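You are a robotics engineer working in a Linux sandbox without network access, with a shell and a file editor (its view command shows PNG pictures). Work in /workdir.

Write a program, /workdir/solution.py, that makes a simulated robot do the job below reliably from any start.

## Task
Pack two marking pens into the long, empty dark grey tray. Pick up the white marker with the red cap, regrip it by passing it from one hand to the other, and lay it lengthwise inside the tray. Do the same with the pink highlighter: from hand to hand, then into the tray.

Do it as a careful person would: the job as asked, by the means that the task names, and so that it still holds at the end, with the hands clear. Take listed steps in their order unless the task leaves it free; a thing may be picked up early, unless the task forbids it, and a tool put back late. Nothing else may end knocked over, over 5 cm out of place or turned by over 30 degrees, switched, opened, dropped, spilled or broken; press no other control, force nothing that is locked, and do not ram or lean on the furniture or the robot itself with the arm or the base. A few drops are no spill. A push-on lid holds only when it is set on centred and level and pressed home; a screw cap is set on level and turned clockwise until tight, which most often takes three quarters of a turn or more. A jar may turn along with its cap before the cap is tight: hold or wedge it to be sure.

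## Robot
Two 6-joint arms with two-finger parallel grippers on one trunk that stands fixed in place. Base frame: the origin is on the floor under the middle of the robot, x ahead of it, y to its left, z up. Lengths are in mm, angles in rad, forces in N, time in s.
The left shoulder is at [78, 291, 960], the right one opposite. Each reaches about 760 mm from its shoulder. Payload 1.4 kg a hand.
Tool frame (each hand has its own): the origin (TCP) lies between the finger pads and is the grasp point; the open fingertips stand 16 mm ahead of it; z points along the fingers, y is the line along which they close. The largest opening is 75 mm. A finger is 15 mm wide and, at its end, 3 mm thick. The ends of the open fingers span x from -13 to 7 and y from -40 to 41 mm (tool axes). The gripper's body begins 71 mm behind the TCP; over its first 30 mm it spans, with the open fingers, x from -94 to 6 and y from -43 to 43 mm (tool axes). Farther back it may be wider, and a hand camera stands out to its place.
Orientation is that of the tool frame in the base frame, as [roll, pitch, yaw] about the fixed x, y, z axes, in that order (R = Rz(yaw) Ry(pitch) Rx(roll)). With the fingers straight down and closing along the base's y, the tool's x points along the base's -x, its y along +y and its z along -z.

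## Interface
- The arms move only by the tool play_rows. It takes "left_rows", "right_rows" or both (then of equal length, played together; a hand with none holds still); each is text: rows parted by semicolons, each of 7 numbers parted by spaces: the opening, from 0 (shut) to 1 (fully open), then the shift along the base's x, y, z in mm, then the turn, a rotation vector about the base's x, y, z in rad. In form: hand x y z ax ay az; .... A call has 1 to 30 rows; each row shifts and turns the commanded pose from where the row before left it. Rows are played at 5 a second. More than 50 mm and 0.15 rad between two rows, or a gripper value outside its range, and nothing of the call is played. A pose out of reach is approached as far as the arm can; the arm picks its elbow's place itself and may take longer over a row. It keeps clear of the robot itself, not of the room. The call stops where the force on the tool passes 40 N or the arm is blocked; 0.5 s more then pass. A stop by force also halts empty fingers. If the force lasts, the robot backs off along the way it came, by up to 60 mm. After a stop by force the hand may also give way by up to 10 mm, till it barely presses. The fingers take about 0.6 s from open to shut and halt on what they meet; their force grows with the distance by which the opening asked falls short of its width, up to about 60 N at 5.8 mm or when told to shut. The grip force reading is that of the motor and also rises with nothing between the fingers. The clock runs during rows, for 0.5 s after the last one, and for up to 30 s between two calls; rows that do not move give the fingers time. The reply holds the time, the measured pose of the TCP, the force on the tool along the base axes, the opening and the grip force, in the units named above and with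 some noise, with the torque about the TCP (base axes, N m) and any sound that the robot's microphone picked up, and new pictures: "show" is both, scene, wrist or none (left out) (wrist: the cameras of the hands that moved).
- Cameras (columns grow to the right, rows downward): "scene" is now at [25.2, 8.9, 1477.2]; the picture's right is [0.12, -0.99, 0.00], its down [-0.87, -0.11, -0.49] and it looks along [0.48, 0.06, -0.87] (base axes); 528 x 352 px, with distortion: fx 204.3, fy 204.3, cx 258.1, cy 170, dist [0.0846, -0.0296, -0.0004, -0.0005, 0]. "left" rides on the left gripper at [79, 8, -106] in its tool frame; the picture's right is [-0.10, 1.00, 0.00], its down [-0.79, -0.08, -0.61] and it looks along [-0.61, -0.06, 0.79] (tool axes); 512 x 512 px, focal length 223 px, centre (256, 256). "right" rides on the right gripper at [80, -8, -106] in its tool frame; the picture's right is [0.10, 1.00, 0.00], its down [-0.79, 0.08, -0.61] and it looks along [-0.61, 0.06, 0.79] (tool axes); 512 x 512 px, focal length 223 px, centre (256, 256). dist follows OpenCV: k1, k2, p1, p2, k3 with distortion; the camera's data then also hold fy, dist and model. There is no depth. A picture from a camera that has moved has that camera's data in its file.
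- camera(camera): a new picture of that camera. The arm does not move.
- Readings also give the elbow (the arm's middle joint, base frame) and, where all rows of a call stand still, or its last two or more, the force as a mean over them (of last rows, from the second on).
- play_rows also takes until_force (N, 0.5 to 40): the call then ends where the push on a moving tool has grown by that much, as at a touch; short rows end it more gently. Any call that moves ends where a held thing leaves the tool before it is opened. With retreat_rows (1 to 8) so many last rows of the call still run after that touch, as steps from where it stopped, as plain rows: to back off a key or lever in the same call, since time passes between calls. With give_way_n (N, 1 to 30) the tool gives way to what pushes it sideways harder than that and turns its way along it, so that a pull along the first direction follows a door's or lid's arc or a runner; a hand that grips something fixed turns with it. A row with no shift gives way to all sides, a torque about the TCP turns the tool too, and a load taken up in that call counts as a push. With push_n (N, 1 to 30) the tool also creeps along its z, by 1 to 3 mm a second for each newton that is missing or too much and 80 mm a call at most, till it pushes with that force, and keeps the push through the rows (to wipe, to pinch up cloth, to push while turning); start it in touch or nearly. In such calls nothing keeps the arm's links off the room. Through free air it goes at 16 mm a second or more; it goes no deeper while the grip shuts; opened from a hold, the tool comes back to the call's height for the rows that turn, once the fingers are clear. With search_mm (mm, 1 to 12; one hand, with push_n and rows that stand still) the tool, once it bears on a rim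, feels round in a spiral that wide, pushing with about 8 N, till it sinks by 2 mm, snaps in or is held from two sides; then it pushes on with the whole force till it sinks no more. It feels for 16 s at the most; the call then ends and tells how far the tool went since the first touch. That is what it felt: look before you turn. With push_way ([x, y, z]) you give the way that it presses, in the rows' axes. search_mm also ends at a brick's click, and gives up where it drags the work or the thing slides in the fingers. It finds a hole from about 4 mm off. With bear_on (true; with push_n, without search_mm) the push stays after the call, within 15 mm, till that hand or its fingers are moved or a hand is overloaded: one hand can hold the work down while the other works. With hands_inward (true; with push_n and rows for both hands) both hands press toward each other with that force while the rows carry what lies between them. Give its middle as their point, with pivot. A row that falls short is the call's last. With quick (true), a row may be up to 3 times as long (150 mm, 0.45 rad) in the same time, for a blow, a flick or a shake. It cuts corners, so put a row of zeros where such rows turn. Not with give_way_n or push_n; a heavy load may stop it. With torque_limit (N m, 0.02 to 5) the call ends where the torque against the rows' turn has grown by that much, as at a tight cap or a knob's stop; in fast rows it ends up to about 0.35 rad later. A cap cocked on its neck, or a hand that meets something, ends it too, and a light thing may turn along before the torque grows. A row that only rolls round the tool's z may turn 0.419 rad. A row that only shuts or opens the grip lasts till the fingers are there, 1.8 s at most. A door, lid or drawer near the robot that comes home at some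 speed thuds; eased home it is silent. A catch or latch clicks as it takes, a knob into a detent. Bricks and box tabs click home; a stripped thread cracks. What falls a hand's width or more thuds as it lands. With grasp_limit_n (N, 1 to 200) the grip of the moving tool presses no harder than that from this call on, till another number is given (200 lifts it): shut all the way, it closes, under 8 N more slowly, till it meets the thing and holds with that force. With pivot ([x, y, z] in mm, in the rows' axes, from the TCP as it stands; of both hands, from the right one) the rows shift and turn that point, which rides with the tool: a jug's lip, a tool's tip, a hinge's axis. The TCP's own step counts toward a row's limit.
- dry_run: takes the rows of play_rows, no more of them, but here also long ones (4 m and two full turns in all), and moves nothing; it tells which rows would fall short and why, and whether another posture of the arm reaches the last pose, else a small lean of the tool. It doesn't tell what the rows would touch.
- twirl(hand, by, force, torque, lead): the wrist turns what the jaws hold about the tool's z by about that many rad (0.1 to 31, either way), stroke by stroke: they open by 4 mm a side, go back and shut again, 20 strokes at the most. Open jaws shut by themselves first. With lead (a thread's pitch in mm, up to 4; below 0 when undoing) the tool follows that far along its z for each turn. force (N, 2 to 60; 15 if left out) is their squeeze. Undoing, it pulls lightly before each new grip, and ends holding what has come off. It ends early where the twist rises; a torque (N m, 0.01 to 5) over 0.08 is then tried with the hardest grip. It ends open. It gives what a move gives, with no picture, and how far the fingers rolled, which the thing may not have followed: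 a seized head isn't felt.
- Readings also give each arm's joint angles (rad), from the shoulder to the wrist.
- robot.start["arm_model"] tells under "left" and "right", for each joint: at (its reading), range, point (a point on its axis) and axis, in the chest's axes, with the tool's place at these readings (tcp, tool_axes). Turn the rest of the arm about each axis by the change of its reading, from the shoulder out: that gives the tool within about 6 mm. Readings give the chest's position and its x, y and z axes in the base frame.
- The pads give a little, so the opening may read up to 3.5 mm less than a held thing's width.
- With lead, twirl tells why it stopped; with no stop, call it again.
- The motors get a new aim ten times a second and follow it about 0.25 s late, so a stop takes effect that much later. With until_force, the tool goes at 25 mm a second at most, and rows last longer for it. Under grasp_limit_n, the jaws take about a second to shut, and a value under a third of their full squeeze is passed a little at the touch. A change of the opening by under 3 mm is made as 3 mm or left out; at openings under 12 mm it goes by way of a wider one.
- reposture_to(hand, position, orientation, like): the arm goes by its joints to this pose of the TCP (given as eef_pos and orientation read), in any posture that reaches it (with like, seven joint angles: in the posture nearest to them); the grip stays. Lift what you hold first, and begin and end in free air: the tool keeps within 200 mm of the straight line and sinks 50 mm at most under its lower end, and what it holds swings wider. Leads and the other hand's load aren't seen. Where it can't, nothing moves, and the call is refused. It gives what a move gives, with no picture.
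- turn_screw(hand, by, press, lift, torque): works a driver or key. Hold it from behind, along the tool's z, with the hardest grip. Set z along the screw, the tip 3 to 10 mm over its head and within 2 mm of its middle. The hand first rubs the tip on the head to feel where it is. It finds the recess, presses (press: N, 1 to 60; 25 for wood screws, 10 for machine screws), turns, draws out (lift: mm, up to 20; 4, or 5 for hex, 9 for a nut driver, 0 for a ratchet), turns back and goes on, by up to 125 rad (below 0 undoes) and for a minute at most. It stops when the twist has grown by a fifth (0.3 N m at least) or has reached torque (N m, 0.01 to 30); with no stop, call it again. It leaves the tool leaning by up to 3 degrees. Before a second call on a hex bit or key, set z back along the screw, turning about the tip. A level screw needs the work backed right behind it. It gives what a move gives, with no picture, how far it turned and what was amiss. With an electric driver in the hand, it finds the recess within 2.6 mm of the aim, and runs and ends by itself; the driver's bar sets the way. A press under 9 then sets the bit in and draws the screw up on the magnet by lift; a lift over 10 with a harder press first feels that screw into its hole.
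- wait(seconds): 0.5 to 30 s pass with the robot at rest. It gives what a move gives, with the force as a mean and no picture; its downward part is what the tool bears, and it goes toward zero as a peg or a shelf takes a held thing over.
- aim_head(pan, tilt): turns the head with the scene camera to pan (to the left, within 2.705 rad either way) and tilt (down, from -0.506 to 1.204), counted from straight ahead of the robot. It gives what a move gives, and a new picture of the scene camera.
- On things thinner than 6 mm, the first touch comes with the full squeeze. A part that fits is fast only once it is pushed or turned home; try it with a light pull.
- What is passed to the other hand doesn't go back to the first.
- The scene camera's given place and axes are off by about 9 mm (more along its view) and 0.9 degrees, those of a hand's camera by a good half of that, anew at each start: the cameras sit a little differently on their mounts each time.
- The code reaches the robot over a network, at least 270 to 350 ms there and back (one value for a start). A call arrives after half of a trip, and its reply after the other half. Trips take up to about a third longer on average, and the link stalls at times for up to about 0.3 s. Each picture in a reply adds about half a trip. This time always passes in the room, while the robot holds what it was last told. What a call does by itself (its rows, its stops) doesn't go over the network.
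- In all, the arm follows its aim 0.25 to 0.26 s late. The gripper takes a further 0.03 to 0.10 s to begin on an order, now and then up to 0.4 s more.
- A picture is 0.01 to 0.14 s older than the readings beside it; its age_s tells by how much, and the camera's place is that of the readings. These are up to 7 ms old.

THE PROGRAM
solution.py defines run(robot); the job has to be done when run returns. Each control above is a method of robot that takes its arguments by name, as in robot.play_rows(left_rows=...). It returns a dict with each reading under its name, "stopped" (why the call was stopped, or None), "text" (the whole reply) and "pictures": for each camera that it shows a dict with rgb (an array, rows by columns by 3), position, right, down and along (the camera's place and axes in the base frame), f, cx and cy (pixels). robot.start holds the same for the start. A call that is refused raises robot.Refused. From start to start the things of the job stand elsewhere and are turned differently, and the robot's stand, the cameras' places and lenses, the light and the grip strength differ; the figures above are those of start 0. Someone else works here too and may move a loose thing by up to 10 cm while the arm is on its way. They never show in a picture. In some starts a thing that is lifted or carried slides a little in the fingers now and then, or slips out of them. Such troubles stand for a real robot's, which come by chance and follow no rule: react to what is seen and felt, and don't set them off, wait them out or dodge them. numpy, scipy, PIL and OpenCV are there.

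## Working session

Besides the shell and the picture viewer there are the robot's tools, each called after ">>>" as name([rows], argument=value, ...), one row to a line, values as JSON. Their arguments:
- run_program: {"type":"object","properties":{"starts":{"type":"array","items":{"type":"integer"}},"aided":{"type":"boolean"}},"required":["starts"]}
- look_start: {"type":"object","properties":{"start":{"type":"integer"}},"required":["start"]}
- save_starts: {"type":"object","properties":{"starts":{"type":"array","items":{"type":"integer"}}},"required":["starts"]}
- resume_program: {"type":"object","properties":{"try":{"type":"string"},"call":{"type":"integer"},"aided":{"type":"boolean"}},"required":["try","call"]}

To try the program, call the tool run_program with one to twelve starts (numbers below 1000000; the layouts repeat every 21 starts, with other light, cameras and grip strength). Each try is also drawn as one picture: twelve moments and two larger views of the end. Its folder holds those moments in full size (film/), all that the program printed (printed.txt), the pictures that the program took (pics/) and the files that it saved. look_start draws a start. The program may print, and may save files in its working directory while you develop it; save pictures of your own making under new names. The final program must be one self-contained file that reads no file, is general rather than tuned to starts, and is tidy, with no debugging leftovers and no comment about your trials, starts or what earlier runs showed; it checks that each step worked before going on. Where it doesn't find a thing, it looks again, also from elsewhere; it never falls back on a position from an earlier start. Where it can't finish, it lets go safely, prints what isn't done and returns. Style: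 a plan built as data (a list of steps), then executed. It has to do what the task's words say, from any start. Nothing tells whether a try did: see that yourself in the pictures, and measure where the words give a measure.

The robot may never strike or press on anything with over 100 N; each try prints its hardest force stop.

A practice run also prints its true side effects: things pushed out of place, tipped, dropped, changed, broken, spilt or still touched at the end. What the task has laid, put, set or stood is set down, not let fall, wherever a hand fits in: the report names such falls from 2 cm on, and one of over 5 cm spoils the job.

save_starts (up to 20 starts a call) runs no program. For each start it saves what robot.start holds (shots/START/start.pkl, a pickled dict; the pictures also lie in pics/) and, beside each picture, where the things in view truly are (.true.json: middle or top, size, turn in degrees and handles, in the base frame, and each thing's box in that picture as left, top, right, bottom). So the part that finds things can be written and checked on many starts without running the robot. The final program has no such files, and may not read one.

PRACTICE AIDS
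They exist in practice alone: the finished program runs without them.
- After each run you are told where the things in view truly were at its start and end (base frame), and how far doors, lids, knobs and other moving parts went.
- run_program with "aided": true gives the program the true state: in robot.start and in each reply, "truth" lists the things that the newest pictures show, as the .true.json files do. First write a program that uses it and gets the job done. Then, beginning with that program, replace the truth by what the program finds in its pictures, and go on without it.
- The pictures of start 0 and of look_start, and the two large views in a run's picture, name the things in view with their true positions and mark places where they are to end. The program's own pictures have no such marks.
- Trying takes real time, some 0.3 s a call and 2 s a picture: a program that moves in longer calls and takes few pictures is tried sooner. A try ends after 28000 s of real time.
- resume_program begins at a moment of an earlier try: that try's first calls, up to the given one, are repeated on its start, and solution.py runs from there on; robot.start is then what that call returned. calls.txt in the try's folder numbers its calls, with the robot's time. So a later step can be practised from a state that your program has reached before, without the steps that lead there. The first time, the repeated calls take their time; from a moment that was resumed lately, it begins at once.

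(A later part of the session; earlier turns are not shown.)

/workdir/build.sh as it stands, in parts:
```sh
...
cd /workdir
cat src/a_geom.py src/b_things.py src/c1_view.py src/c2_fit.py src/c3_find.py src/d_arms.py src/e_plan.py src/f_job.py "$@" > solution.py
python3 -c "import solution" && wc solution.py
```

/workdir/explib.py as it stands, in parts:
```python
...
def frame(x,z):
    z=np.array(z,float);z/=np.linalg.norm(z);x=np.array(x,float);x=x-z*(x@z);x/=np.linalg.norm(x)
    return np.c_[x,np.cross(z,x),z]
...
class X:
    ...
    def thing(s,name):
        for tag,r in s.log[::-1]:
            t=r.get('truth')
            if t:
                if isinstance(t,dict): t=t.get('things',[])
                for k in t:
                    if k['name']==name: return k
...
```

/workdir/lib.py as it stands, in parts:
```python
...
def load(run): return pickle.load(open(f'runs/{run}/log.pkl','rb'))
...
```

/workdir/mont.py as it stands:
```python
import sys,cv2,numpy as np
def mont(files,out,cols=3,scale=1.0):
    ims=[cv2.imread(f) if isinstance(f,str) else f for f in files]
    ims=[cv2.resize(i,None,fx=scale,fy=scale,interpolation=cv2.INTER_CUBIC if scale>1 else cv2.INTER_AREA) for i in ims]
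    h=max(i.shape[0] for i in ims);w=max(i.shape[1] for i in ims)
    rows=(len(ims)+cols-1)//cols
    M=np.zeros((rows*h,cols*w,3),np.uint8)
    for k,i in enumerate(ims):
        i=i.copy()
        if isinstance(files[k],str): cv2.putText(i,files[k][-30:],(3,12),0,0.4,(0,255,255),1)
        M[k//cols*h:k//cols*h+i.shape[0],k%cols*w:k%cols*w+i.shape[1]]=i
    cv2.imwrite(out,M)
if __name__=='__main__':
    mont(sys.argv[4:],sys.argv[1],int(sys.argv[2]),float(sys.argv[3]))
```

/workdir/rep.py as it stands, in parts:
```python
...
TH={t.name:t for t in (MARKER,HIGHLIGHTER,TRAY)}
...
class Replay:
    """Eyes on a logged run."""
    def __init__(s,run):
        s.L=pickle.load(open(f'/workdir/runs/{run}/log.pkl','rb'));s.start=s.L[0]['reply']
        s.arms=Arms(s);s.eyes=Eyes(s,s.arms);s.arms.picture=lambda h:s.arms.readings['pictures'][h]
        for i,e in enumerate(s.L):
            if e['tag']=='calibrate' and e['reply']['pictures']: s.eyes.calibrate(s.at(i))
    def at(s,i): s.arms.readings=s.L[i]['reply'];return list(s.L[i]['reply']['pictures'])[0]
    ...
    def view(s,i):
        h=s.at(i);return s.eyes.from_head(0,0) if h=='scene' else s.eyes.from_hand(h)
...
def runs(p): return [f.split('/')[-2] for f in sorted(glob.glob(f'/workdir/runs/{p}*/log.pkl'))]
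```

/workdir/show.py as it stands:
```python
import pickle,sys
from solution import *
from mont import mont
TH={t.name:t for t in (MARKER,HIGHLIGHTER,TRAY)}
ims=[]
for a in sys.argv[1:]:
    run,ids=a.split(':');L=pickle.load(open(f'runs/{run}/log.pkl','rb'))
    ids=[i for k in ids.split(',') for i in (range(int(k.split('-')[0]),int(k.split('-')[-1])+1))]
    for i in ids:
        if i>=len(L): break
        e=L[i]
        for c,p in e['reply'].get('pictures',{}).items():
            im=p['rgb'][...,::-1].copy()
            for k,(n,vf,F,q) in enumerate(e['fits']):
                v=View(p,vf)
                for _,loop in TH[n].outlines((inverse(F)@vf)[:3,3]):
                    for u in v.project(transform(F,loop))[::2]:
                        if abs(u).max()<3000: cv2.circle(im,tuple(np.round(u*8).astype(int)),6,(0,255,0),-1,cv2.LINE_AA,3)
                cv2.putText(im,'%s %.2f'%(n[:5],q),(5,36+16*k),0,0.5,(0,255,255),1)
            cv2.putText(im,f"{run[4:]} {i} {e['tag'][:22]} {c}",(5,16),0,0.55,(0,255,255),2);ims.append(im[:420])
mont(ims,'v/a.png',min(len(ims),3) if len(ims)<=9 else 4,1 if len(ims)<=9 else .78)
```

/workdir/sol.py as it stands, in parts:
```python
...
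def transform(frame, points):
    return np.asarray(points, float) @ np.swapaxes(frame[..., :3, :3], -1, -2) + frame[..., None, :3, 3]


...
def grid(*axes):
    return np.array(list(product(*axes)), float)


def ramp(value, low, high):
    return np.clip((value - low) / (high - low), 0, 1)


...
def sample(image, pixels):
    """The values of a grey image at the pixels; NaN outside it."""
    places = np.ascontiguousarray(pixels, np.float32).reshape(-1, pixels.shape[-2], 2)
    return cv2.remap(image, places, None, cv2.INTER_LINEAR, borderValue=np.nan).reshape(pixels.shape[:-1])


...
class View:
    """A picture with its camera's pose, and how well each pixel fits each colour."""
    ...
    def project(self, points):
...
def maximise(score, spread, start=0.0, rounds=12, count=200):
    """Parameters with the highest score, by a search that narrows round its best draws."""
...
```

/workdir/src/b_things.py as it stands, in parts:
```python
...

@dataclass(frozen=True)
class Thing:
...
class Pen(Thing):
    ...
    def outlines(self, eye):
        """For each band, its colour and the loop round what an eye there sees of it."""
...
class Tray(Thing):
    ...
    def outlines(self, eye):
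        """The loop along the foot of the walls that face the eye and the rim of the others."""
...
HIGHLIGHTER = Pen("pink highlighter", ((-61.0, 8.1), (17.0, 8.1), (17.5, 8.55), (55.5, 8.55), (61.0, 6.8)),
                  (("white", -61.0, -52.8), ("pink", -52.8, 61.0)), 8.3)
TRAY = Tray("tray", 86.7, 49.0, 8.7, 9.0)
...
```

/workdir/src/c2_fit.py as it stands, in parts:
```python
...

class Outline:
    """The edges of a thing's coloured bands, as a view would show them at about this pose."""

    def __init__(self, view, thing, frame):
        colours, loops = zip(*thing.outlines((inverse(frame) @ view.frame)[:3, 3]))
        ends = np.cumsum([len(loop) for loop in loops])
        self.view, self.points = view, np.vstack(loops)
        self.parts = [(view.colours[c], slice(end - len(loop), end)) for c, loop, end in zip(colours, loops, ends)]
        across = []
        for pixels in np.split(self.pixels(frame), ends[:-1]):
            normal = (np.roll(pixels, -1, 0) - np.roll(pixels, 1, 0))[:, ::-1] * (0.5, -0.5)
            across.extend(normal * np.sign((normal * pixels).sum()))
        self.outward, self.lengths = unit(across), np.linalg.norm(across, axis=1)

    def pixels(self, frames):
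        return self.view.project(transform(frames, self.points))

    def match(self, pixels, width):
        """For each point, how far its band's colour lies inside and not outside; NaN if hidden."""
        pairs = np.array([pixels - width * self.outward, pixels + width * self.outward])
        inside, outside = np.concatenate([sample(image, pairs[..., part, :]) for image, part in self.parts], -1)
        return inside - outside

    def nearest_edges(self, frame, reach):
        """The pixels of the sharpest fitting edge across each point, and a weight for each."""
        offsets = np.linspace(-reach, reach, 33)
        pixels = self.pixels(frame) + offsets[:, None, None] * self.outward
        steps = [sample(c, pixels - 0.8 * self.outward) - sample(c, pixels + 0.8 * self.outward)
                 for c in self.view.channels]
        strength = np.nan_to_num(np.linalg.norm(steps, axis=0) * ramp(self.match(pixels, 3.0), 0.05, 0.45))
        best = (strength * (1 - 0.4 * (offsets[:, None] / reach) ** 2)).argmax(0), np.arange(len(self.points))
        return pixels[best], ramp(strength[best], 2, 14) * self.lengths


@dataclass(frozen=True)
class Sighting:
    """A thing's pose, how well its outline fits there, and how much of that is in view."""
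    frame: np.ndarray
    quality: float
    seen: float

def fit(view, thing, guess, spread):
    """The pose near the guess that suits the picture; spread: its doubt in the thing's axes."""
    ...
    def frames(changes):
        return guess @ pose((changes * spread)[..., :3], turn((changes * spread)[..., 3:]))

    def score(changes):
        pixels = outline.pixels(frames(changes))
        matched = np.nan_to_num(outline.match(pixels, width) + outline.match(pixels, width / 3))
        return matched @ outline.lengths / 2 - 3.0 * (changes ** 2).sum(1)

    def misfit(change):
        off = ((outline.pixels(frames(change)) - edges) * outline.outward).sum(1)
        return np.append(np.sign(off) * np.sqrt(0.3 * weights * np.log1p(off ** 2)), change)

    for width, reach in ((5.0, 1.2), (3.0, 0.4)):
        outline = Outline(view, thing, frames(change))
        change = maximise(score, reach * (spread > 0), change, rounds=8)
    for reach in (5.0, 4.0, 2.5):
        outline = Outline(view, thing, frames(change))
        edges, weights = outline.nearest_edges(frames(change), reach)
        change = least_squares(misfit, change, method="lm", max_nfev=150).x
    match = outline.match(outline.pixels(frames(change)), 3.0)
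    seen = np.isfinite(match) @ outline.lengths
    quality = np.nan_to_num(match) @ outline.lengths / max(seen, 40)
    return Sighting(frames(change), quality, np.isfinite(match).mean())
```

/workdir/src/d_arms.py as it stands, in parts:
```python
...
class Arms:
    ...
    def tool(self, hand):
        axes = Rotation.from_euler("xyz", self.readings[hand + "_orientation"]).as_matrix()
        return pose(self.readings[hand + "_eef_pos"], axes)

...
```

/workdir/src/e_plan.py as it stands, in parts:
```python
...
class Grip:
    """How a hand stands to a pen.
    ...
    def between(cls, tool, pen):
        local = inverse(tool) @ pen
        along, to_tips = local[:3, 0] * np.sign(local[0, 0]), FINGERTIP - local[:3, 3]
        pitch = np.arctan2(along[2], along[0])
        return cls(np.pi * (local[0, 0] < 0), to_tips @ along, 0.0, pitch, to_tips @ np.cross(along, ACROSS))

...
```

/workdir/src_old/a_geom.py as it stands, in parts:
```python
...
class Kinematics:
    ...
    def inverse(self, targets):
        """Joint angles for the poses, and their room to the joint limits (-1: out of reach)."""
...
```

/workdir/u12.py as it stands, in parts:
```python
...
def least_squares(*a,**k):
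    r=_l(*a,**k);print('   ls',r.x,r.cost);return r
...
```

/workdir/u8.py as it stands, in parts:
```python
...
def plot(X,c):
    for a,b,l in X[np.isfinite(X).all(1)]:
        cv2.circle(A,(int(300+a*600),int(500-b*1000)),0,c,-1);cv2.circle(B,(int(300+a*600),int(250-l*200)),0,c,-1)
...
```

View /workdir/v/a.png

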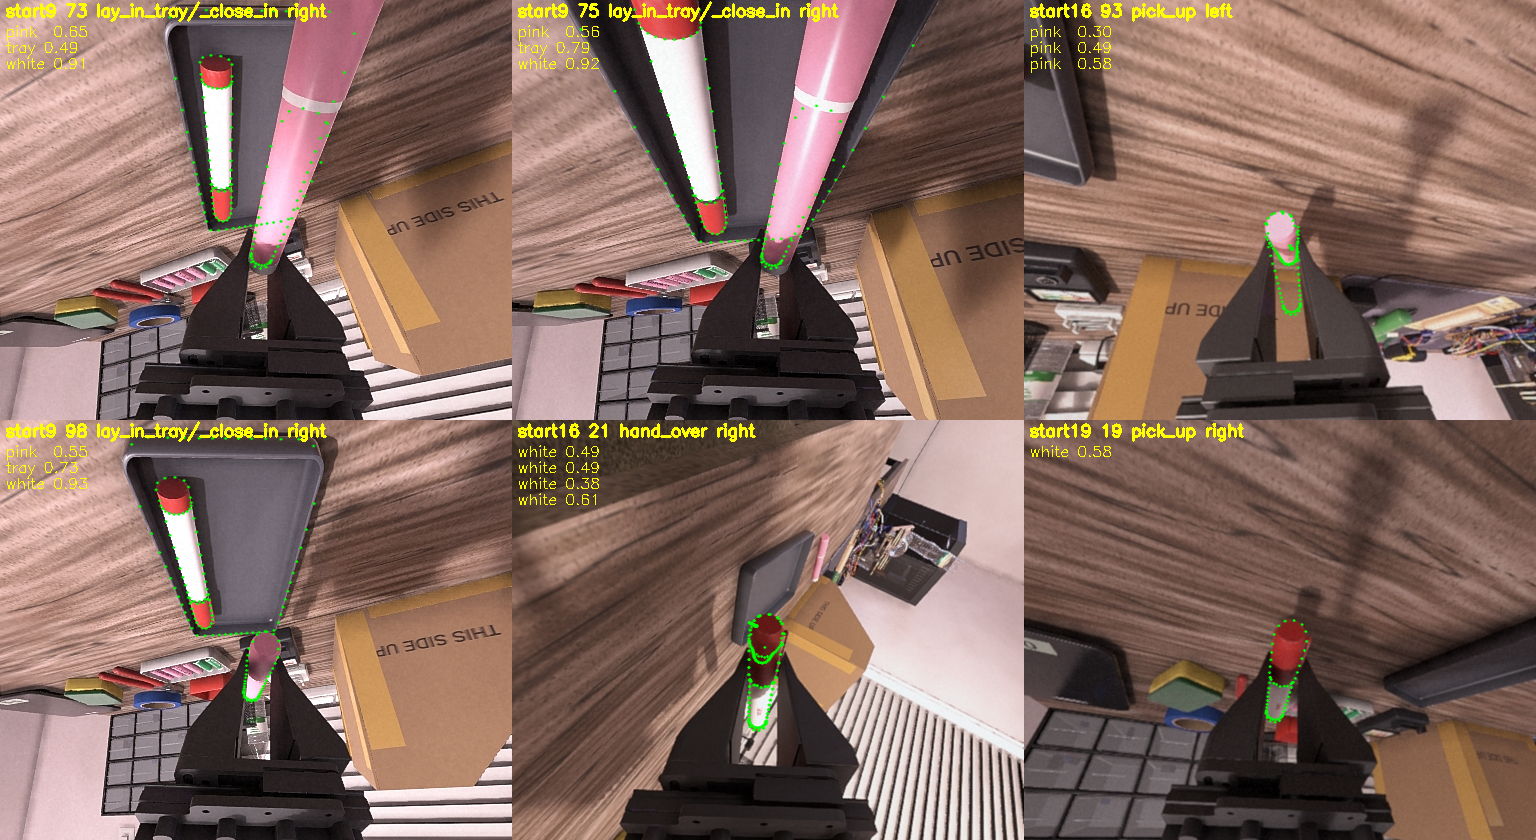

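```bash
cd /workdir && python3 show.py 010_start9:46-67; sed -n '/^5[0-9] /,/^63 /p' runs/010_start9/trace.txt | cut -c1-170
```

```text
50 122.3 pick_up l [546.8 219.4 824.5] [  5.   1. -29.] F [-0.8, -1.0, -3.5] gap 15.6  
       ['mark 540 5 762 y-23.0 t162', 'craf 551 29 759 y159.0 t0', 'high 584 221 815 y-179.0 t1']
       fit pink  [581.8 222.6 817.1] yaw -176 tilt 1 d [ 0.1  0.1 -0. ] q 0.74 seen 0.45 | off 29 pitch -30 depth 7.6 y 0.4
51 127.3 hand_over l [443.9 204.6 826.6] [  2. -62. -28.] F [0.6, -0.4, 2.0] gap 15.6  
52 128.3 hand_over l [443.9 204.6 826.5] [  2. -62. -28.] F [0.8, 0.6, 1.8] gap 15.6  
       ['mark 540 5 762 y-23.0 t162', 'craf 551 29 759 y159.0 t0', 'high 481 197 826 y178.0 t62']
       fit pink  [479.4 199.5 823.1] yaw -180 tilt -0 d [0.1 0.4 0.1] q 0.64 seen 0.45 | off 29 pitch -29 depth 7.8 y 0.4
53 135.4 hand_over r [503.8  70.8 888.4] [ -0.  62. -29.] F [-4.0, -2.7, 1.1] gap 75.0  
54 137.7 hand_over/_close_in r [503.7 123.9 861.3] [ -1.  62. -28.] F [-4.6, -4.1, 3.1] gap 60.0  
55 138.7 hand_over/_close_in r [503.7 124.  861.1] [ -1.  62. -28.] F [-2.2, -2.5, 2.7] gap 60.0  
       ['mark 540 5 762 y-23.0 t162', 'craf 551 29 759 y159.0 t0', 'high 481 197 825 y179.0 t62']
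       fit pink  [491.8 219.9 830.9] yaw -175 tilt -8 d [12.4 20.5  7.7] q 0.55 seen 1.00 | off -14 pitch -30 depth -83.6 y 21.0
56 141.1 hand_over/_close_in r [516.4 191.7 851.6] [ 19.  61. -46.] F [-3.6, -3.6, 0.9] gap 44.1  
57 142.1 hand_over/_close_in r [516.4 191.7 851.6] [ 19.  61. -46.] F [-5.0, -4.7, 1.5] gap 44.1  
       ['mark 540 5 762 y-23.0 t162', 'craf 551 29 759 y159.0 t0', 'high 480 197 825 y179.0 t62']
       fit pink  [497.  215.4 835.6] yaw -174 tilt -7 d [ 5.2 -4.5  4.7] q 0.57 seen 1.00 | off -25 pitch -31 depth -15.1 y 0.1
58 144.5 hand_over/_close_in r [520.6 213.8 839.8] [ 20.  61. -46.] F [-4.5, -5.9, 2.1] gap 44.1  
59 145.5 hand_over/_close_in r [520.5 213.8 839.8] [ 20.  61. -46.] F [-5.3, -4.5, 1.9] gap 44.1  
       ['mark 540 5 762 y-23.0 t162', 'craf 551 29 759 y159.0 t0', 'high 480 197 825 y179.0 t62']
       fit pink  [510.7 217.3 838.4] yaw -172 tilt -8 d [13.7  2.   2.8] q 0.48 seen 1.00 | off -16 pitch -31 depth 9.7 y 2.4
60 147.6 hand_over/_close_in r [531.2 217.9 844. ] [ 22.  61. -47.] F [-6.7, -4.8, 2.0] gap 44.1  
61 148.6 hand_over/_close_in r [531.3 217.8 844. ] [ 22.  61. -47.] F [-6.2, -4.3, 2.5] gap 44.1  
       ['mark 540 5 762 y-23.0 t162', 'craf 551 29 759 y159.0 t0', 'high 480 197 825 y179.0 t62']
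       fit pink  [529.  217.3 838.2] yaw -170 tilt -6 d [18.3 -0.  -0.2] q 0.42 seen 1.00 | off -10 pitch -33 depth 11.2 y -4.8
62 150.7 hand_over/_close_in r [551.6 216.4 841.7] [ 22.  60. -44.] F [-8.0, -6.4, 2.4] gap 44.1  
63 151.7 hand_over/_close_in r [551.7 216.3 841.7] [ 22.  60. -44.] F [-8.3, -6.1, 1.9] gap 44.1  
```

View /workdir/v/a.png

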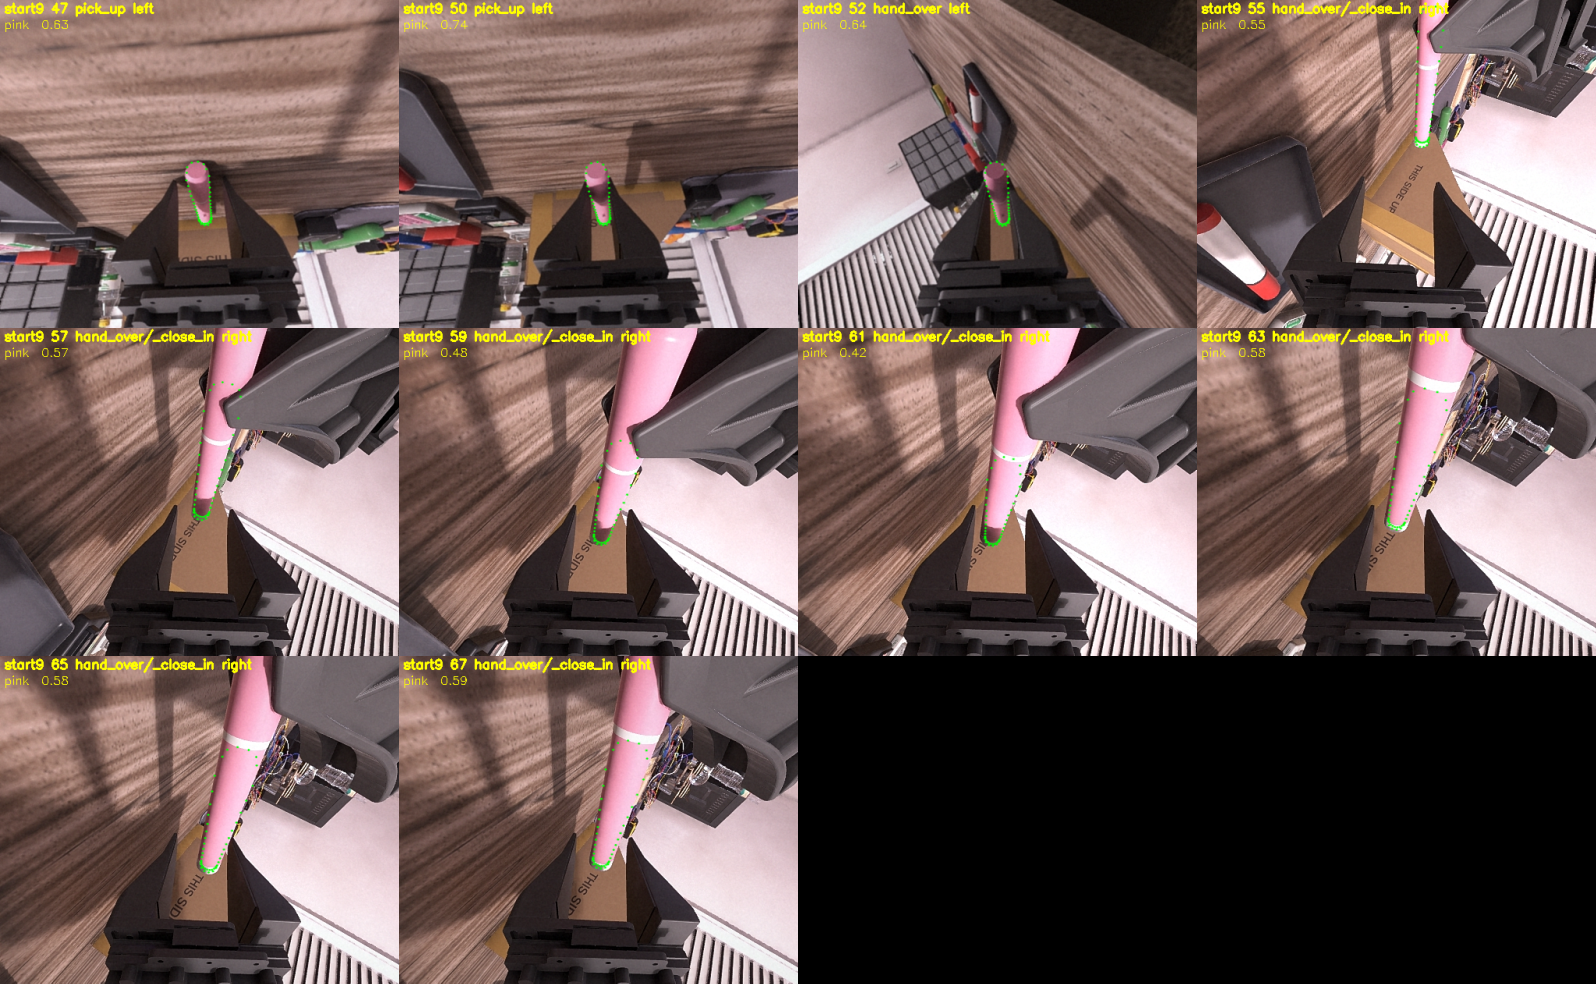

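```bash
cd /workdir && cat mont.py; cat > w6.py <<'E'
from rep import *
from mont import mont
pen=TH[sys.argv[1]]
ims=[]
for p in sys.argv[2:]:
  for run in runs(p):
    L=pickle.load(open(f'runs/{run}/log.pkl','rb'))
    for i,e in enumerate(L):
        fs=[f for f in e['fits'] if f[0]==pen.name]
        if fs and '_close_in' in e['tag']:
            n,vf,F,q=fs[0];pic=list(e['reply']['pictures'].values())[0];v=View(pic,vf)
            xs,ys=np.arange(-80,80,0.4),np.arange(-18,18,0.4)
            px=v.project(transform(F,grid(xs,ys,(0,)))).reshape(len(xs),len(ys),2).transpose(1,0,2)
            im=cv2.remap(pic['rgb'][...,::-1].copy(),np.ascontiguousarray(px,np.float32),None,cv2.INTER_LINEAR)
            cv2.putText(im,run+' %.2f'%q,(3,12),0,0.45,(0,255,255),1);ims.append(im);break
mont(ims,'v/a.png',4,1)
E
python3 w6.py 'pink highlighter' 008 009 010
```

```text
import sys,cv2,numpy as np
def mont(files,out,cols=3,scale=1.0):
    ims=[cv2.imread(f) if isinstance(f,str) else f for f in files]
    ims=[cv2.resize(i,None,fx=scale,fy=scale,interpolation=cv2.INTER_CUBIC if scale>1 else cv2.INTER_AREA) for i in ims]
    h=max(i.shape[0] for i in ims);w=max(i.shape[1] for i in ims)
    rows=(len(ims)+cols-1)//cols
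    M=np.zeros((rows*h,cols*w,3),np.uint8)
    for k,i in enumerate(ims):
        i=i.copy()
        if isinstance(files[k],str): cv2.putText(i,files[k][-30:],(3,12),0,0.4,(0,255,255),1)
        M[k//cols*h:k//cols*h+i.shape[0],k%cols*w:k%cols*w+i.shape[1]]=i
    cv2.imwrite(out,M)
if __name__=='__main__':
    mont(sys.argv[4:],sys.argv[1],int(sys.argv[2]),float(sys.argv[3]))
```

View /workdir/v/a.png

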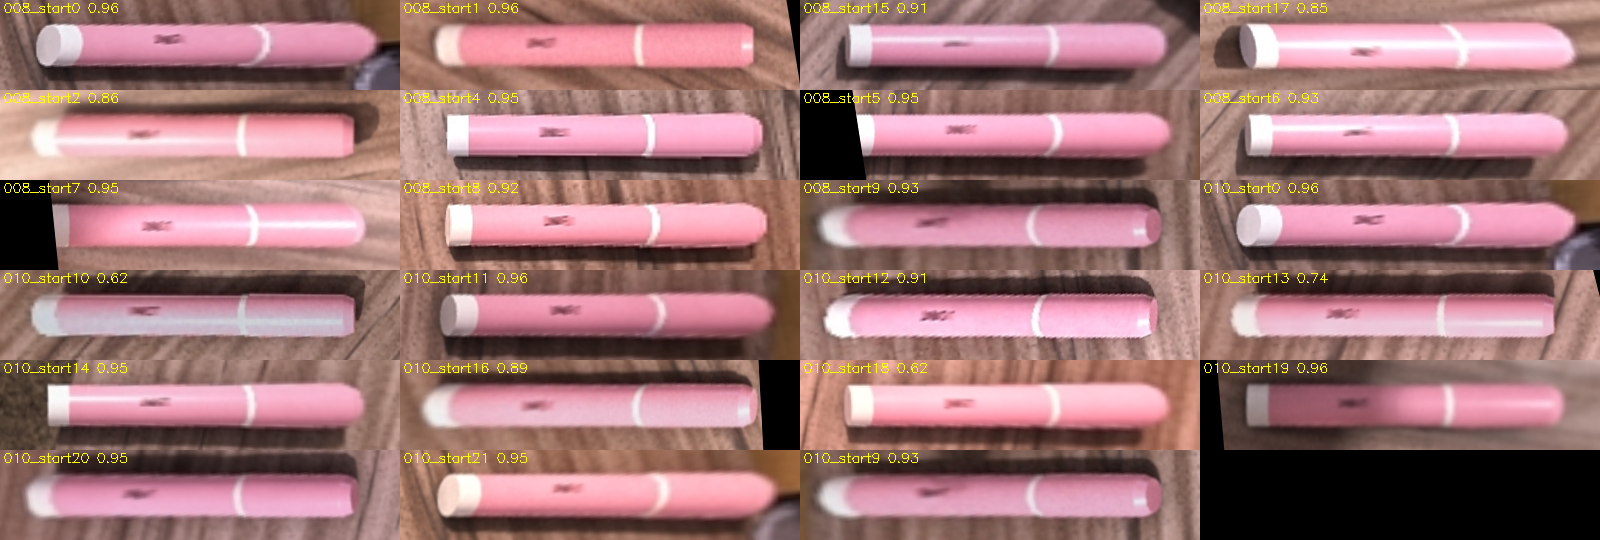

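```bash
cd /workdir && cp -r src src_v1 && python3 - <<'E'
import re
p='src/c2_fit.py';s=open(p).read()
a=s.index('class Outline:');b=s.index('@dataclass')
s=s[:a]+'''class Outline:
    """The edges of a thing's coloured bands in a view, for a pose or for many near it."""

    def __init__(self, view, thing, frame):
        colours, loops = zip(*thing.outlines((inverse(frame) @ view.frame)[:3, 3]))
        self.view, self.points = view, np.vstack(loops)
        rounds = np.split(np.arange(len(self.points)), np.cumsum([len(loop) for loop in loops[:-1]]))
        self.parts = [(view.colours[colour], slice(r[0], r[-1] + 1)) for colour, r in zip(colours, rounds)]
        senses = [1 if cv2.contourArea(np.float32(self.pixels(frame)[r]), oriented=True) > 0 else -1 for r in rounds]
        self.before, self.after = (np.concatenate([np.roll(r, way * sense) for r, sense in zip(rounds, senses)])
                                   for way in (1, -1))

    def pixels(self, frames):
        return self.view.project(transform(frames, self.points))

    def edges(self, frames):
        """For each point its pixel, the way out of its band, and the length of edge that it stands for."""
        pixels = np.float32(self.pixels(frames))
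        across = (pixels[..., self.after, ::-1] - pixels[..., self.before, ::-1]) * np.float32((0.5, -0.5))
        lengths = np.hypot(across[..., 0], across[..., 1]) + 1e-6
        return pixels, across / lengths[..., None], lengths

    def match(self, pixels, outward):
        """For each point, how far its band's colour lies inside and not outside; NaN if hidden."""
        pairs = np.array([pixels - outward, pixels + outward])
        inside, outside = np.concatenate([sample(image, pairs[..., part, :]) for image, part in self.parts], -1)
        return inside - outside

    def nearest_edges(self, frame, reach):
        """For each point the pixel of the sharpest fitting edge across it, the way out, and a weight."""
        pixels, outward, lengths = self.edges(frame)
        offsets = np.linspace(-reach, reach, 33)
        pixels = pixels + offsets[:, None, None] * outward
        steps = [sample(c, pixels - 0.8 * outward) - sample(c, pixels + 0.8 * outward) for c in self.view.channels]
        strength = np.nan_to_num(np.linalg.norm(steps, axis=0) * ramp(self.match(pixels, 3 * outward), 0.05, 0.45))
        best = (strength * (1 - 0.4 * (offsets[:, None] / reach) ** 2)).argmax(0), np.arange(len(self.points))
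        return pixels[best], outward, ramp(strength[best], 2, 14) * lengths


'''+s[b:]
a=s.index('    def score(changes):')
s=s[:a]+'''    def score(changes):
        pixels, outward, lengths = outline.edges(frames(changes))
        match = (outline.match(pixels, width * outward) + outline.match(pixels, width / 3 * outward)) / 2
        return np.nansum((match - 0.15) * lengths, 1) - 3.0 * (changes ** 2).sum(1)

    def misfit(change):
        off = ((outline.pixels(frames(change)) - edges) * normals).sum(1)
        return np.append(np.sign(off) * np.sqrt(0.3 * weights * np.log1p(off ** 2)), change)

    for width, reach in ((5.0, 1.2), (3.0, 0.4)):
        outline = Outline(view, thing, frames(change))
        change = maximise(score, reach * (spread > 0), change, rounds=8)
    for reach in (5.0, 4.0, 2.5):
        outline = Outline(view, thing, frames(change))
        edges, normals, weights = outline.nearest_edges(frames(change), reach)
        change = least_squares(misfit, change, method="lm", max_nfev=150).x
    pixels, outward, lengths = outline.edges(frames(change))
    match = outline.match(pixels, 3 * outward)
    quality = np.nansum(match * lengths) / max(np.isfinite(match) @ lengths, 40)
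    return Sighting(frames(change), quality, np.isfinite(match).mean())
'''
open(p,'w').write(s)
p='src/b_things.py';s=open(p).read()
s=s.replace('''(("white", -61.0, -52.8), ("pink", -52.8, 61.0)), 8.3)''','''(("white", -61.0, -52.8), ("pink", -52.8, 17.0), ("pink", 19.8, 61.0)), 8.3)''')
open(p,'w').write(s)
E
cat > w7.py <<'E'
# re-fit the handover looks in a chain
from rep import *
from multiprocessing import Pool
def job(run):
    R=Replay(run);out=[];prev=None
    for i,e in enumerate(R.L):
        if not e['fits'] or not any(k in e['tag'] for k in('hand_over','take_over')) or '_put_back' in e['tag']: continue
        n,vf,F,q=max(e['fits'],key=lambda f:f[3]);pen=TH[n]
        if '_close_in' not in e['tag']: prev=F;k=3;out.append('\n%s %s %d:'%(run,n[:1],i));continue
        v=R.view(i);h=R.at(i);t=time.process_time()
        s=fit(v,pen,prev,np.multiply((8,8,8,0,.04,.04),k));k=1;prev=s.frame;T=R.arms.tool(h)
        g,g0=Grip.between(T,s.frame),Grip.between(T,F)
        out.append(' x%.0f q%.2f/%.2f d(%.0f %.0f %.0f)'%(s.frame[0,3],s.quality,q,g.offset-g0.offset,g.depth-g0.depth,np.degrees(g.pitch-g0.pitch)))
    return ''.join(out)+' t%.2f'%(time.process_time()-t)
with Pool(8) as P: print(''.join(P.map(job,[r for p in sys.argv[1:] for r in runs(p)])))
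E
OMP_NUM_THREADS=1 python3 w7.py 010
```

```text
010_start0 w 21: x468 q0.85/0.85 d(0 0 -0) x471 q0.82/0.82 d(0 -0 0) x473 q0.70/0.70 d(0 -0 -0)
010_start0 p 55: x444 q0.87/0.89 d(5 1 -4) x445 q0.82/0.78 d(0 2 -2) x446 q0.78/0.72 d(-0 2 -1) t0.28
010_start10 w 20: x469 q0.85/0.84 d(-0 0 0) x471 q0.83/0.83 d(-0 -0 -0) x468 q0.69/0.68 d(2 -2 0) x479 q0.71/0.71 d(-0 -0 0)
010_start10 p 54: x474 q0.79/0.88 d(3 15 -7) x472 q0.51/0.63 d(-2 1 -1) x475 q0.66/0.80 d(-1 1 -0) x472 q0.49/0.64 d(3 2 6) x474 q0.47/0.56 d(3 1 6) t0.18
010_start11 w 20: x460 q0.82/0.82 d(-0 -0 0) x459 q0.81/0.81 d(-0 0 0) x459 q0.78/0.78 d(-0 -0 -0)
010_start11 p 54: x480 q0.71/0.69 d(-1 6 -0) x474 q0.59/0.76 d(-2 8 4) x477 q0.66/0.72 d(-0 1 0) x474 q0.55/0.78 d(-1 9 5) x476 q0.61/0.76 d(1 8 5) t0.20
010_start12 w 26: x436 q0.54/0.54 d(0 -0 0) x438 q0.71/0.71 d(0 0 -0) x433 q0.68/0.68 d(-0 0 -0) x431 q0.49/0.49 d(-0 0 -0)
010_start12 p 61: x495 q0.79/0.79 d(-5 2 2) x482 q0.65/0.60 d(-4 1 1) x485 q0.74/0.75 d(1 -0 -1) x481 q0.56/0.62 d(-0 1 1) t0.19
010_start13 w 21: x464 q0.81/0.81 d(-0 -0 -0) x463 q0.75/0.75 d(-0 0 -0) x462 q0.61/0.61 d(-0 -0 -0)
010_start13 p 54: x476 q0.83/0.87 d(10 14 -10) x476 q0.71/0.82 d(-3 8 -3) x473 q0.52/0.72 d(-4 8 4) x476 q0.55/0.71 d(-3 5 10) x474 q0.64/0.65 d(3 4 10) t0.20
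010_start14 w 21: x430 q0.82/0.82 d(-0 0 0) x430 q0.81/0.81 d(0 -0 -0) x429 q0.77/0.77 d(-0 0 -0)
010_start14 p 53: x472 q0.68/0.75 d(-0 1 -0) x461 q0.79/0.91 d(1 -2 1) x456 q0.75/0.85 d(-0 0 0) x455 q0.62/0.71 d(0 1 2) t0.20
010_start16 w 21:
010_start16 w 45: x474 q0.76/0.76 d(-0 -0 -0) x473 q0.61/0.61 d(0 -0 0) x472 q0.45/0.45 d(-0 0 -0)
010_start16 p 111: x489 q0.78/0.74 d(14 11 -12) x488 q0.67/0.65 d(-2 3 -3) x490 q0.73/0.72 d(-1 4 -5) x488 q0.57/0.56 d(-3 5 -1) x489 q0.59/0.64 d(0 2 2) t0.19
010_start18 w 21: x444 q0.78/0.78 d(-0 -0 0) x442 q0.65/0.65 d(-0 0 0) x441 q0.55/0.55 d(-0 0 0)
010_start18 p 53: x458 q0.84/0.78 d(-5 18 3) x458 q0.83/0.84 d(-0 3 1) x461 q0.80/0.84 d(-2 11 2) x459 q0.83/0.83 d(-0 6 2) t0.19
010_start19 w 21: x490 q0.69/0.70 d(-0 0 -0) x495 q0.63/0.63 d(0 -0 -0) x497 q0.61/0.61 d(0 -0 -0)
010_start19 p 56: x446 q0.78/0.88 d(-1 2 -0) x443 q0.57/0.66 d(-0 0 0) x441 q0.44/0.53 d(-0 0 0) t0.18
010_start20 w 35: x454 q0.77/0.77 d(0 0 -0) x453 q0.68/0.68 d(-0 -0 -0) x450 q0.43/0.43 d(-0 -0 -0)
010_start20 p 86: x497 q0.63/0.76 d(11 4 -5) x489 q0.72/0.83 d(-0 1 -0) x485 q0.68/0.80 d(-1 2 -1) x482 q0.58/0.67 d(-2 2 -0) t0.20
010_start21 w 21: x474 q0.82/0.82 d(0 -0 -0) x475 q0.76/0.76 d(0 -0 0) x477 q0.52/0.52 d(0 0 0)
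010_start21 p 53: x443 q0.87/0.87 d(4 2 -3) x445 q0.81/0.75 d(1 4 -3) x447 q0.75/0.68 d(-1 2 -4) t0.16
010_start9 w 20: x486 q0.67/0.67 d(0 -0 0) x486 q0.70/0.70 d(0 0 0) x486 q0.63/0.63 d(-0 0 0)
010_start9 p 52: x482 q0.57/0.55 d(-27 5 12) x477 q0.68/0.57 d(-22 9 9) x474 q0.57/0.48 d(-35 10 9) x477 q0.54/0.42 d(-48 14 13) x475 q0.69/0.58 d(-45 25 16) x478 q0.63/0.58 d(-40 22 19) x478 q0.70/0.59 d(-41 24 19) t0.17
```

```bash
cd /workdir && cat > w8.py <<'E'
# draw old (blue) and new (green) chain fits
from rep import *
from mont import mont
ims=[]
def draw(im,v,pen,F,c,o,k):
    for _,loop in pen.outlines((inverse(F)@v.frame)[:3,3]):
        for u in v.project(transform(F,loop)):
            if abs(u).max()<3000: cv2.circle(im,tuple(np.round(((u+.5-o)*k-.5)*8).astype(int)),8,c,-1,cv2.LINE_AA,3)
for run in sys.argv[2:]:
    R=Replay(run);c=0
    for i,e in enumerate(R.L):
        if not e['fits'] or not any(k in e['tag'] for k in('hand_over','take_over')) or '_put_back' in e['tag']: continue
        n,vf,F,q=max(e['fits'],key=lambda f:f[3]);pen=TH[n]
        if n[0]!=sys.argv[1]: continue
        if '_close_in' not in e['tag']: prev=F;k=3;continue
        v=R.view(i);h=R.at(i)
        s=fit(v,pen,prev,np.multiply((8,8,8,0,.04,.04),k));k=1;prev=s.frame;c+=1
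        if c>4: continue
        x=int(np.clip(v.project(F[None,:3,3])[0,0]-50,0,412))
        im=cv2.resize(e['reply']['pictures'][h]['rgb'][:330,x:x+100,::-1],None,fx=2,fy=2,interpolation=cv2.INTER_CUBIC)
        draw(im,v,pen,F,(255,0,0),(x,0),2);draw(im,v,pen,s.frame,(0,255,0),(x,0),2)
        cv2.putText(im,f'{run[4:]} {i}',(3,14),0,.5,(0,255,255),1);ims.append(im)
mont(ims,'v/a.png',8,1)
E
python3 w8.py p 010_start13 010_start11
```

```text
(no output)
```

View /workdir/v/a.png

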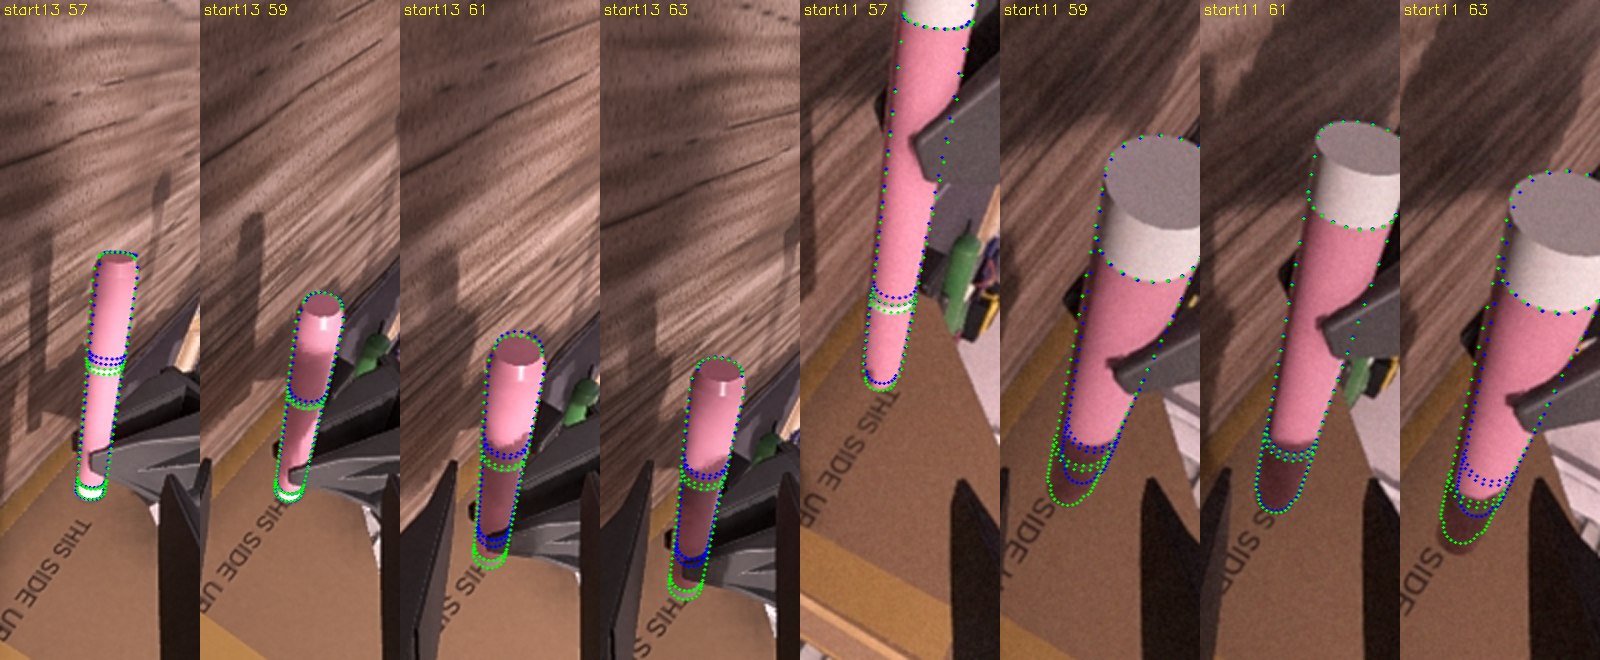

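```bash
cd /workdir && cat > w9.py <<'E'
# colour maps round the pen
from rep import *
from mont import mont
ims=[]
for a in sys.argv[1:]:
    run,ids=a.split(':');R=Replay(run)
    for i in map(int,ids.split(',')):
        e=R.L[i];n,vf,F,q=e['fits'][0];v=R.view(i);h=R.at(i)
        x=int(np.clip(v.project(F[None,:3,3])[0,0]-50,0,412))
        im=e['reply']['pictures'][h]['rgb'][:330,x:x+100,::-1]
        m=np.nan_to_num(np.stack([v.colours['white'],v.colours['white'],v.colours['pink' if n[0]=='p' else 'red']],-1)[:330,x:x+100],nan=.3)
        im=cv2.resize(np.hstack([im,np.uint8(m*255)]),None,fx=2,fy=2,interpolation=cv2.INTER_CUBIC)
        cv2.putText(im,f'{run[4:]} {i}',(3,14),0,.5,(0,255,255),1);ims.append(im[100:])
mont(ims,'v/a.png',4,1)
E
python3 w9.py 010_start13:61,63 010_start11:59,63 010_start10:61,63 010_start19:63 010_start20:42
```

```text
(no output)
```

View /workdir/v/a.png

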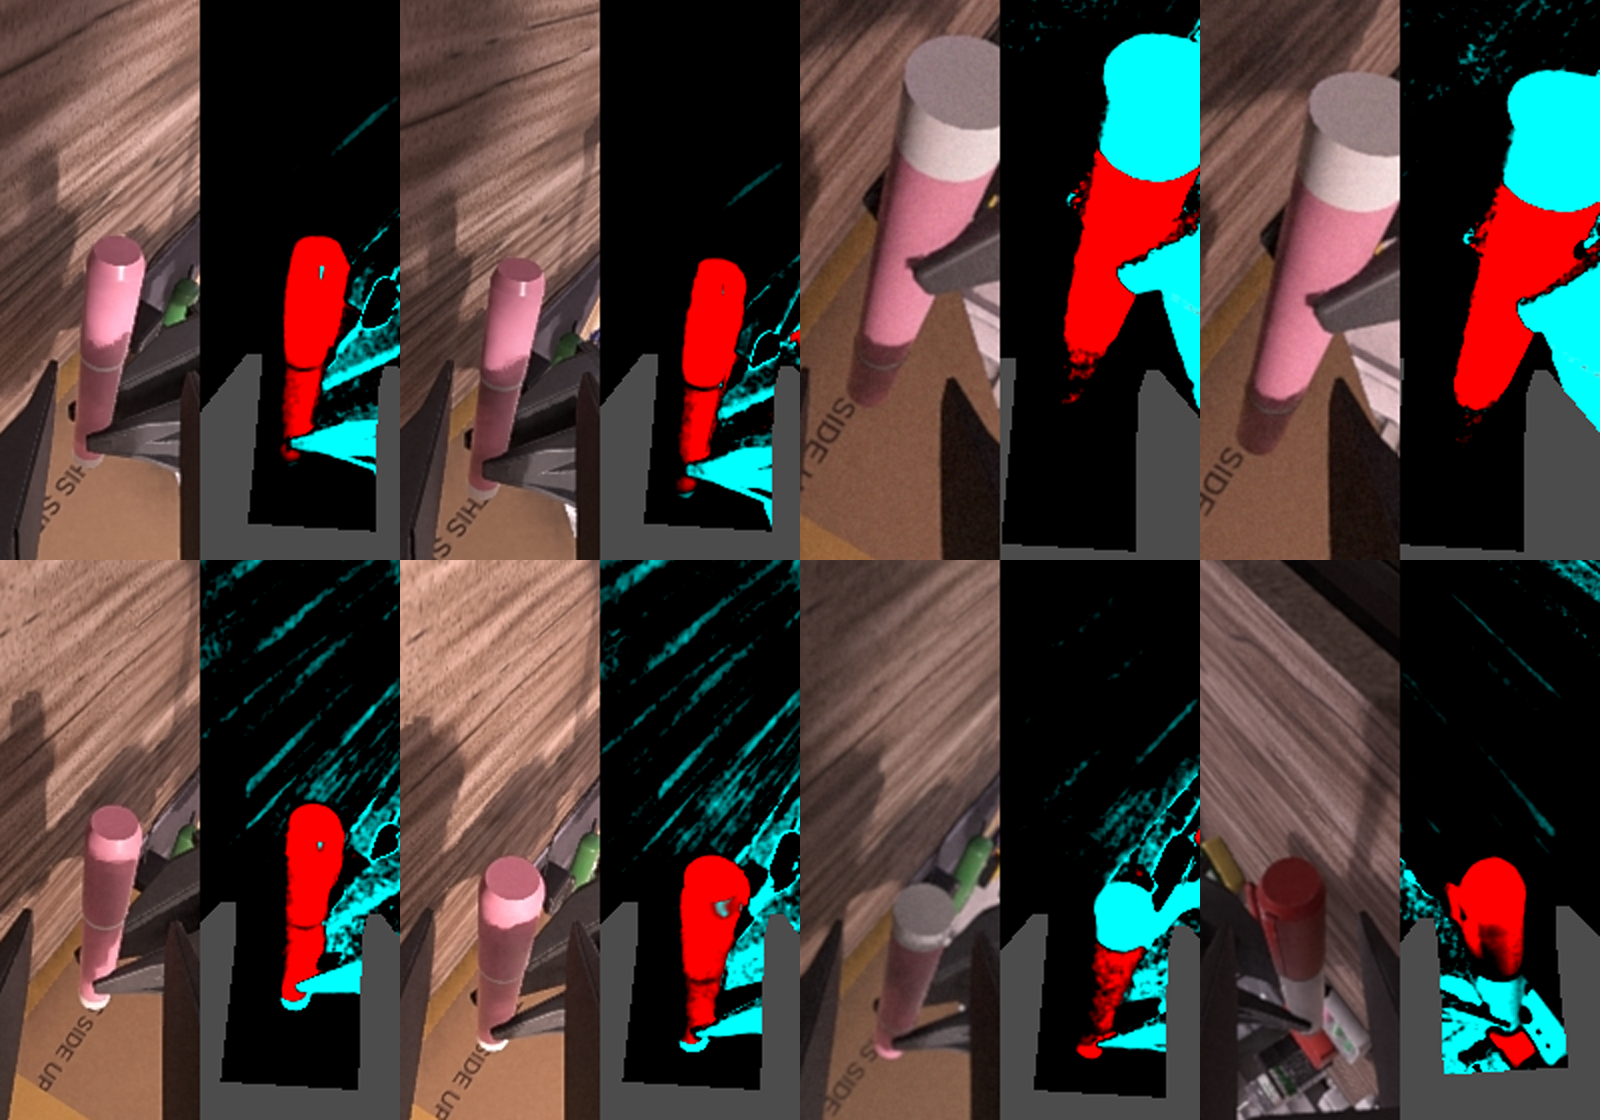

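```bash
cd /workdir && cat > w10.py <<'E'
from rep import *
from multiprocessing import Pool
import matplotlib;matplotlib.use('Agg');import matplotlib.pyplot as plt
def job(run):
    R=Replay(run);out={'pink':[],'red':[],'bg':[]};rng=np.random.default_rng(0)
    for i,e in enumerate(R.L):
        fs=[f for f in e['fits'] if f[0]!='tray']
        if not fs or 'find' in e['tag']: continue
        n,vf,F,q=fs[0];pen=TH[n];v=R.view(i);h=R.at(i)
        if q<0.42 or (run=='010_start9' and 54<i<76): continue
        t=v.tones-np.float32(R.eyes.wood[h])[:,None,None];w=ramp(np.hypot(t[0],t[1]),.13,.07);t[2]-=np.average(t[2],weights=w+1e-3)
        t=np.concatenate([t,v.tones[2:]])
        allm=np.zeros((512,512),np.uint8);ok=np.isfinite(v.colours['red'])
        for c,loop in pen.outlines((inverse(F)@vf)[:3,3]):
            m=np.zeros((512,512),np.uint8);cv2.fillPoly(m,[np.int32(v.project(transform(F,loop)).round())],1);allm|=m
            if c in out:
                p=t[:,(cv2.erode(m,np.ones((9,9)))>0)&ok].T
                if len(p): out[c].append(p[rng.integers(len(p),size=60)])
        p=t[:,(cv2.dilate(allm,np.ones((41,41)))>cv2.dilate(allm,np.ones((17,17))))&ok].T
        out['bg'].append(p[rng.integers(len(p),size=100)])
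    return {k:np.vstack(x) for k,x in out.items() if x}
with Pool(8) as P: o=P.map(job,runs('010')+runs('008'))
D={k:np.vstack([x[k] for x in o if k in x]) for k in('pink','red','bg')};pickle.dump(D,open('tones2.pkl','wb'))
f,A=plt.subplots(2,3,figsize=(16,10))
for a,(lo,hi) in zip(A.flat,((-3,-1.0),(-1.0,-.7),(-.7,-.4),(-.4,-.1),(-.1,.3),(.3,2))):
    for k,c in(('bg','g'),('red','r'),('pink','m')):
        d=D[k][(D[k][:,2]>lo)&(D[k][:,2]<hi)];a.plot(d[:,0],d[:,1],'.',c=c,ms=1,alpha=.5)
    a.set_xlim(-.4,1);a.set_ylim(-.4,.5);a.grid();a.set_title(f'{lo} {hi}')
plt.tight_layout();plt.savefig('v/a.png',dpi=90)
E
OMP_NUM_THREADS=1 python3 w10.py
```

```text
Traceback (most recent call last):
  File "/workdir/w10.py", line 3, in <module>
    import matplotlib;matplotlib.use('Agg');import matplotlib.pyplot as plt
    ^^^^^^^^^^^^^^^^^
ModuleNotFoundError: No module named 'matplotlib'
```

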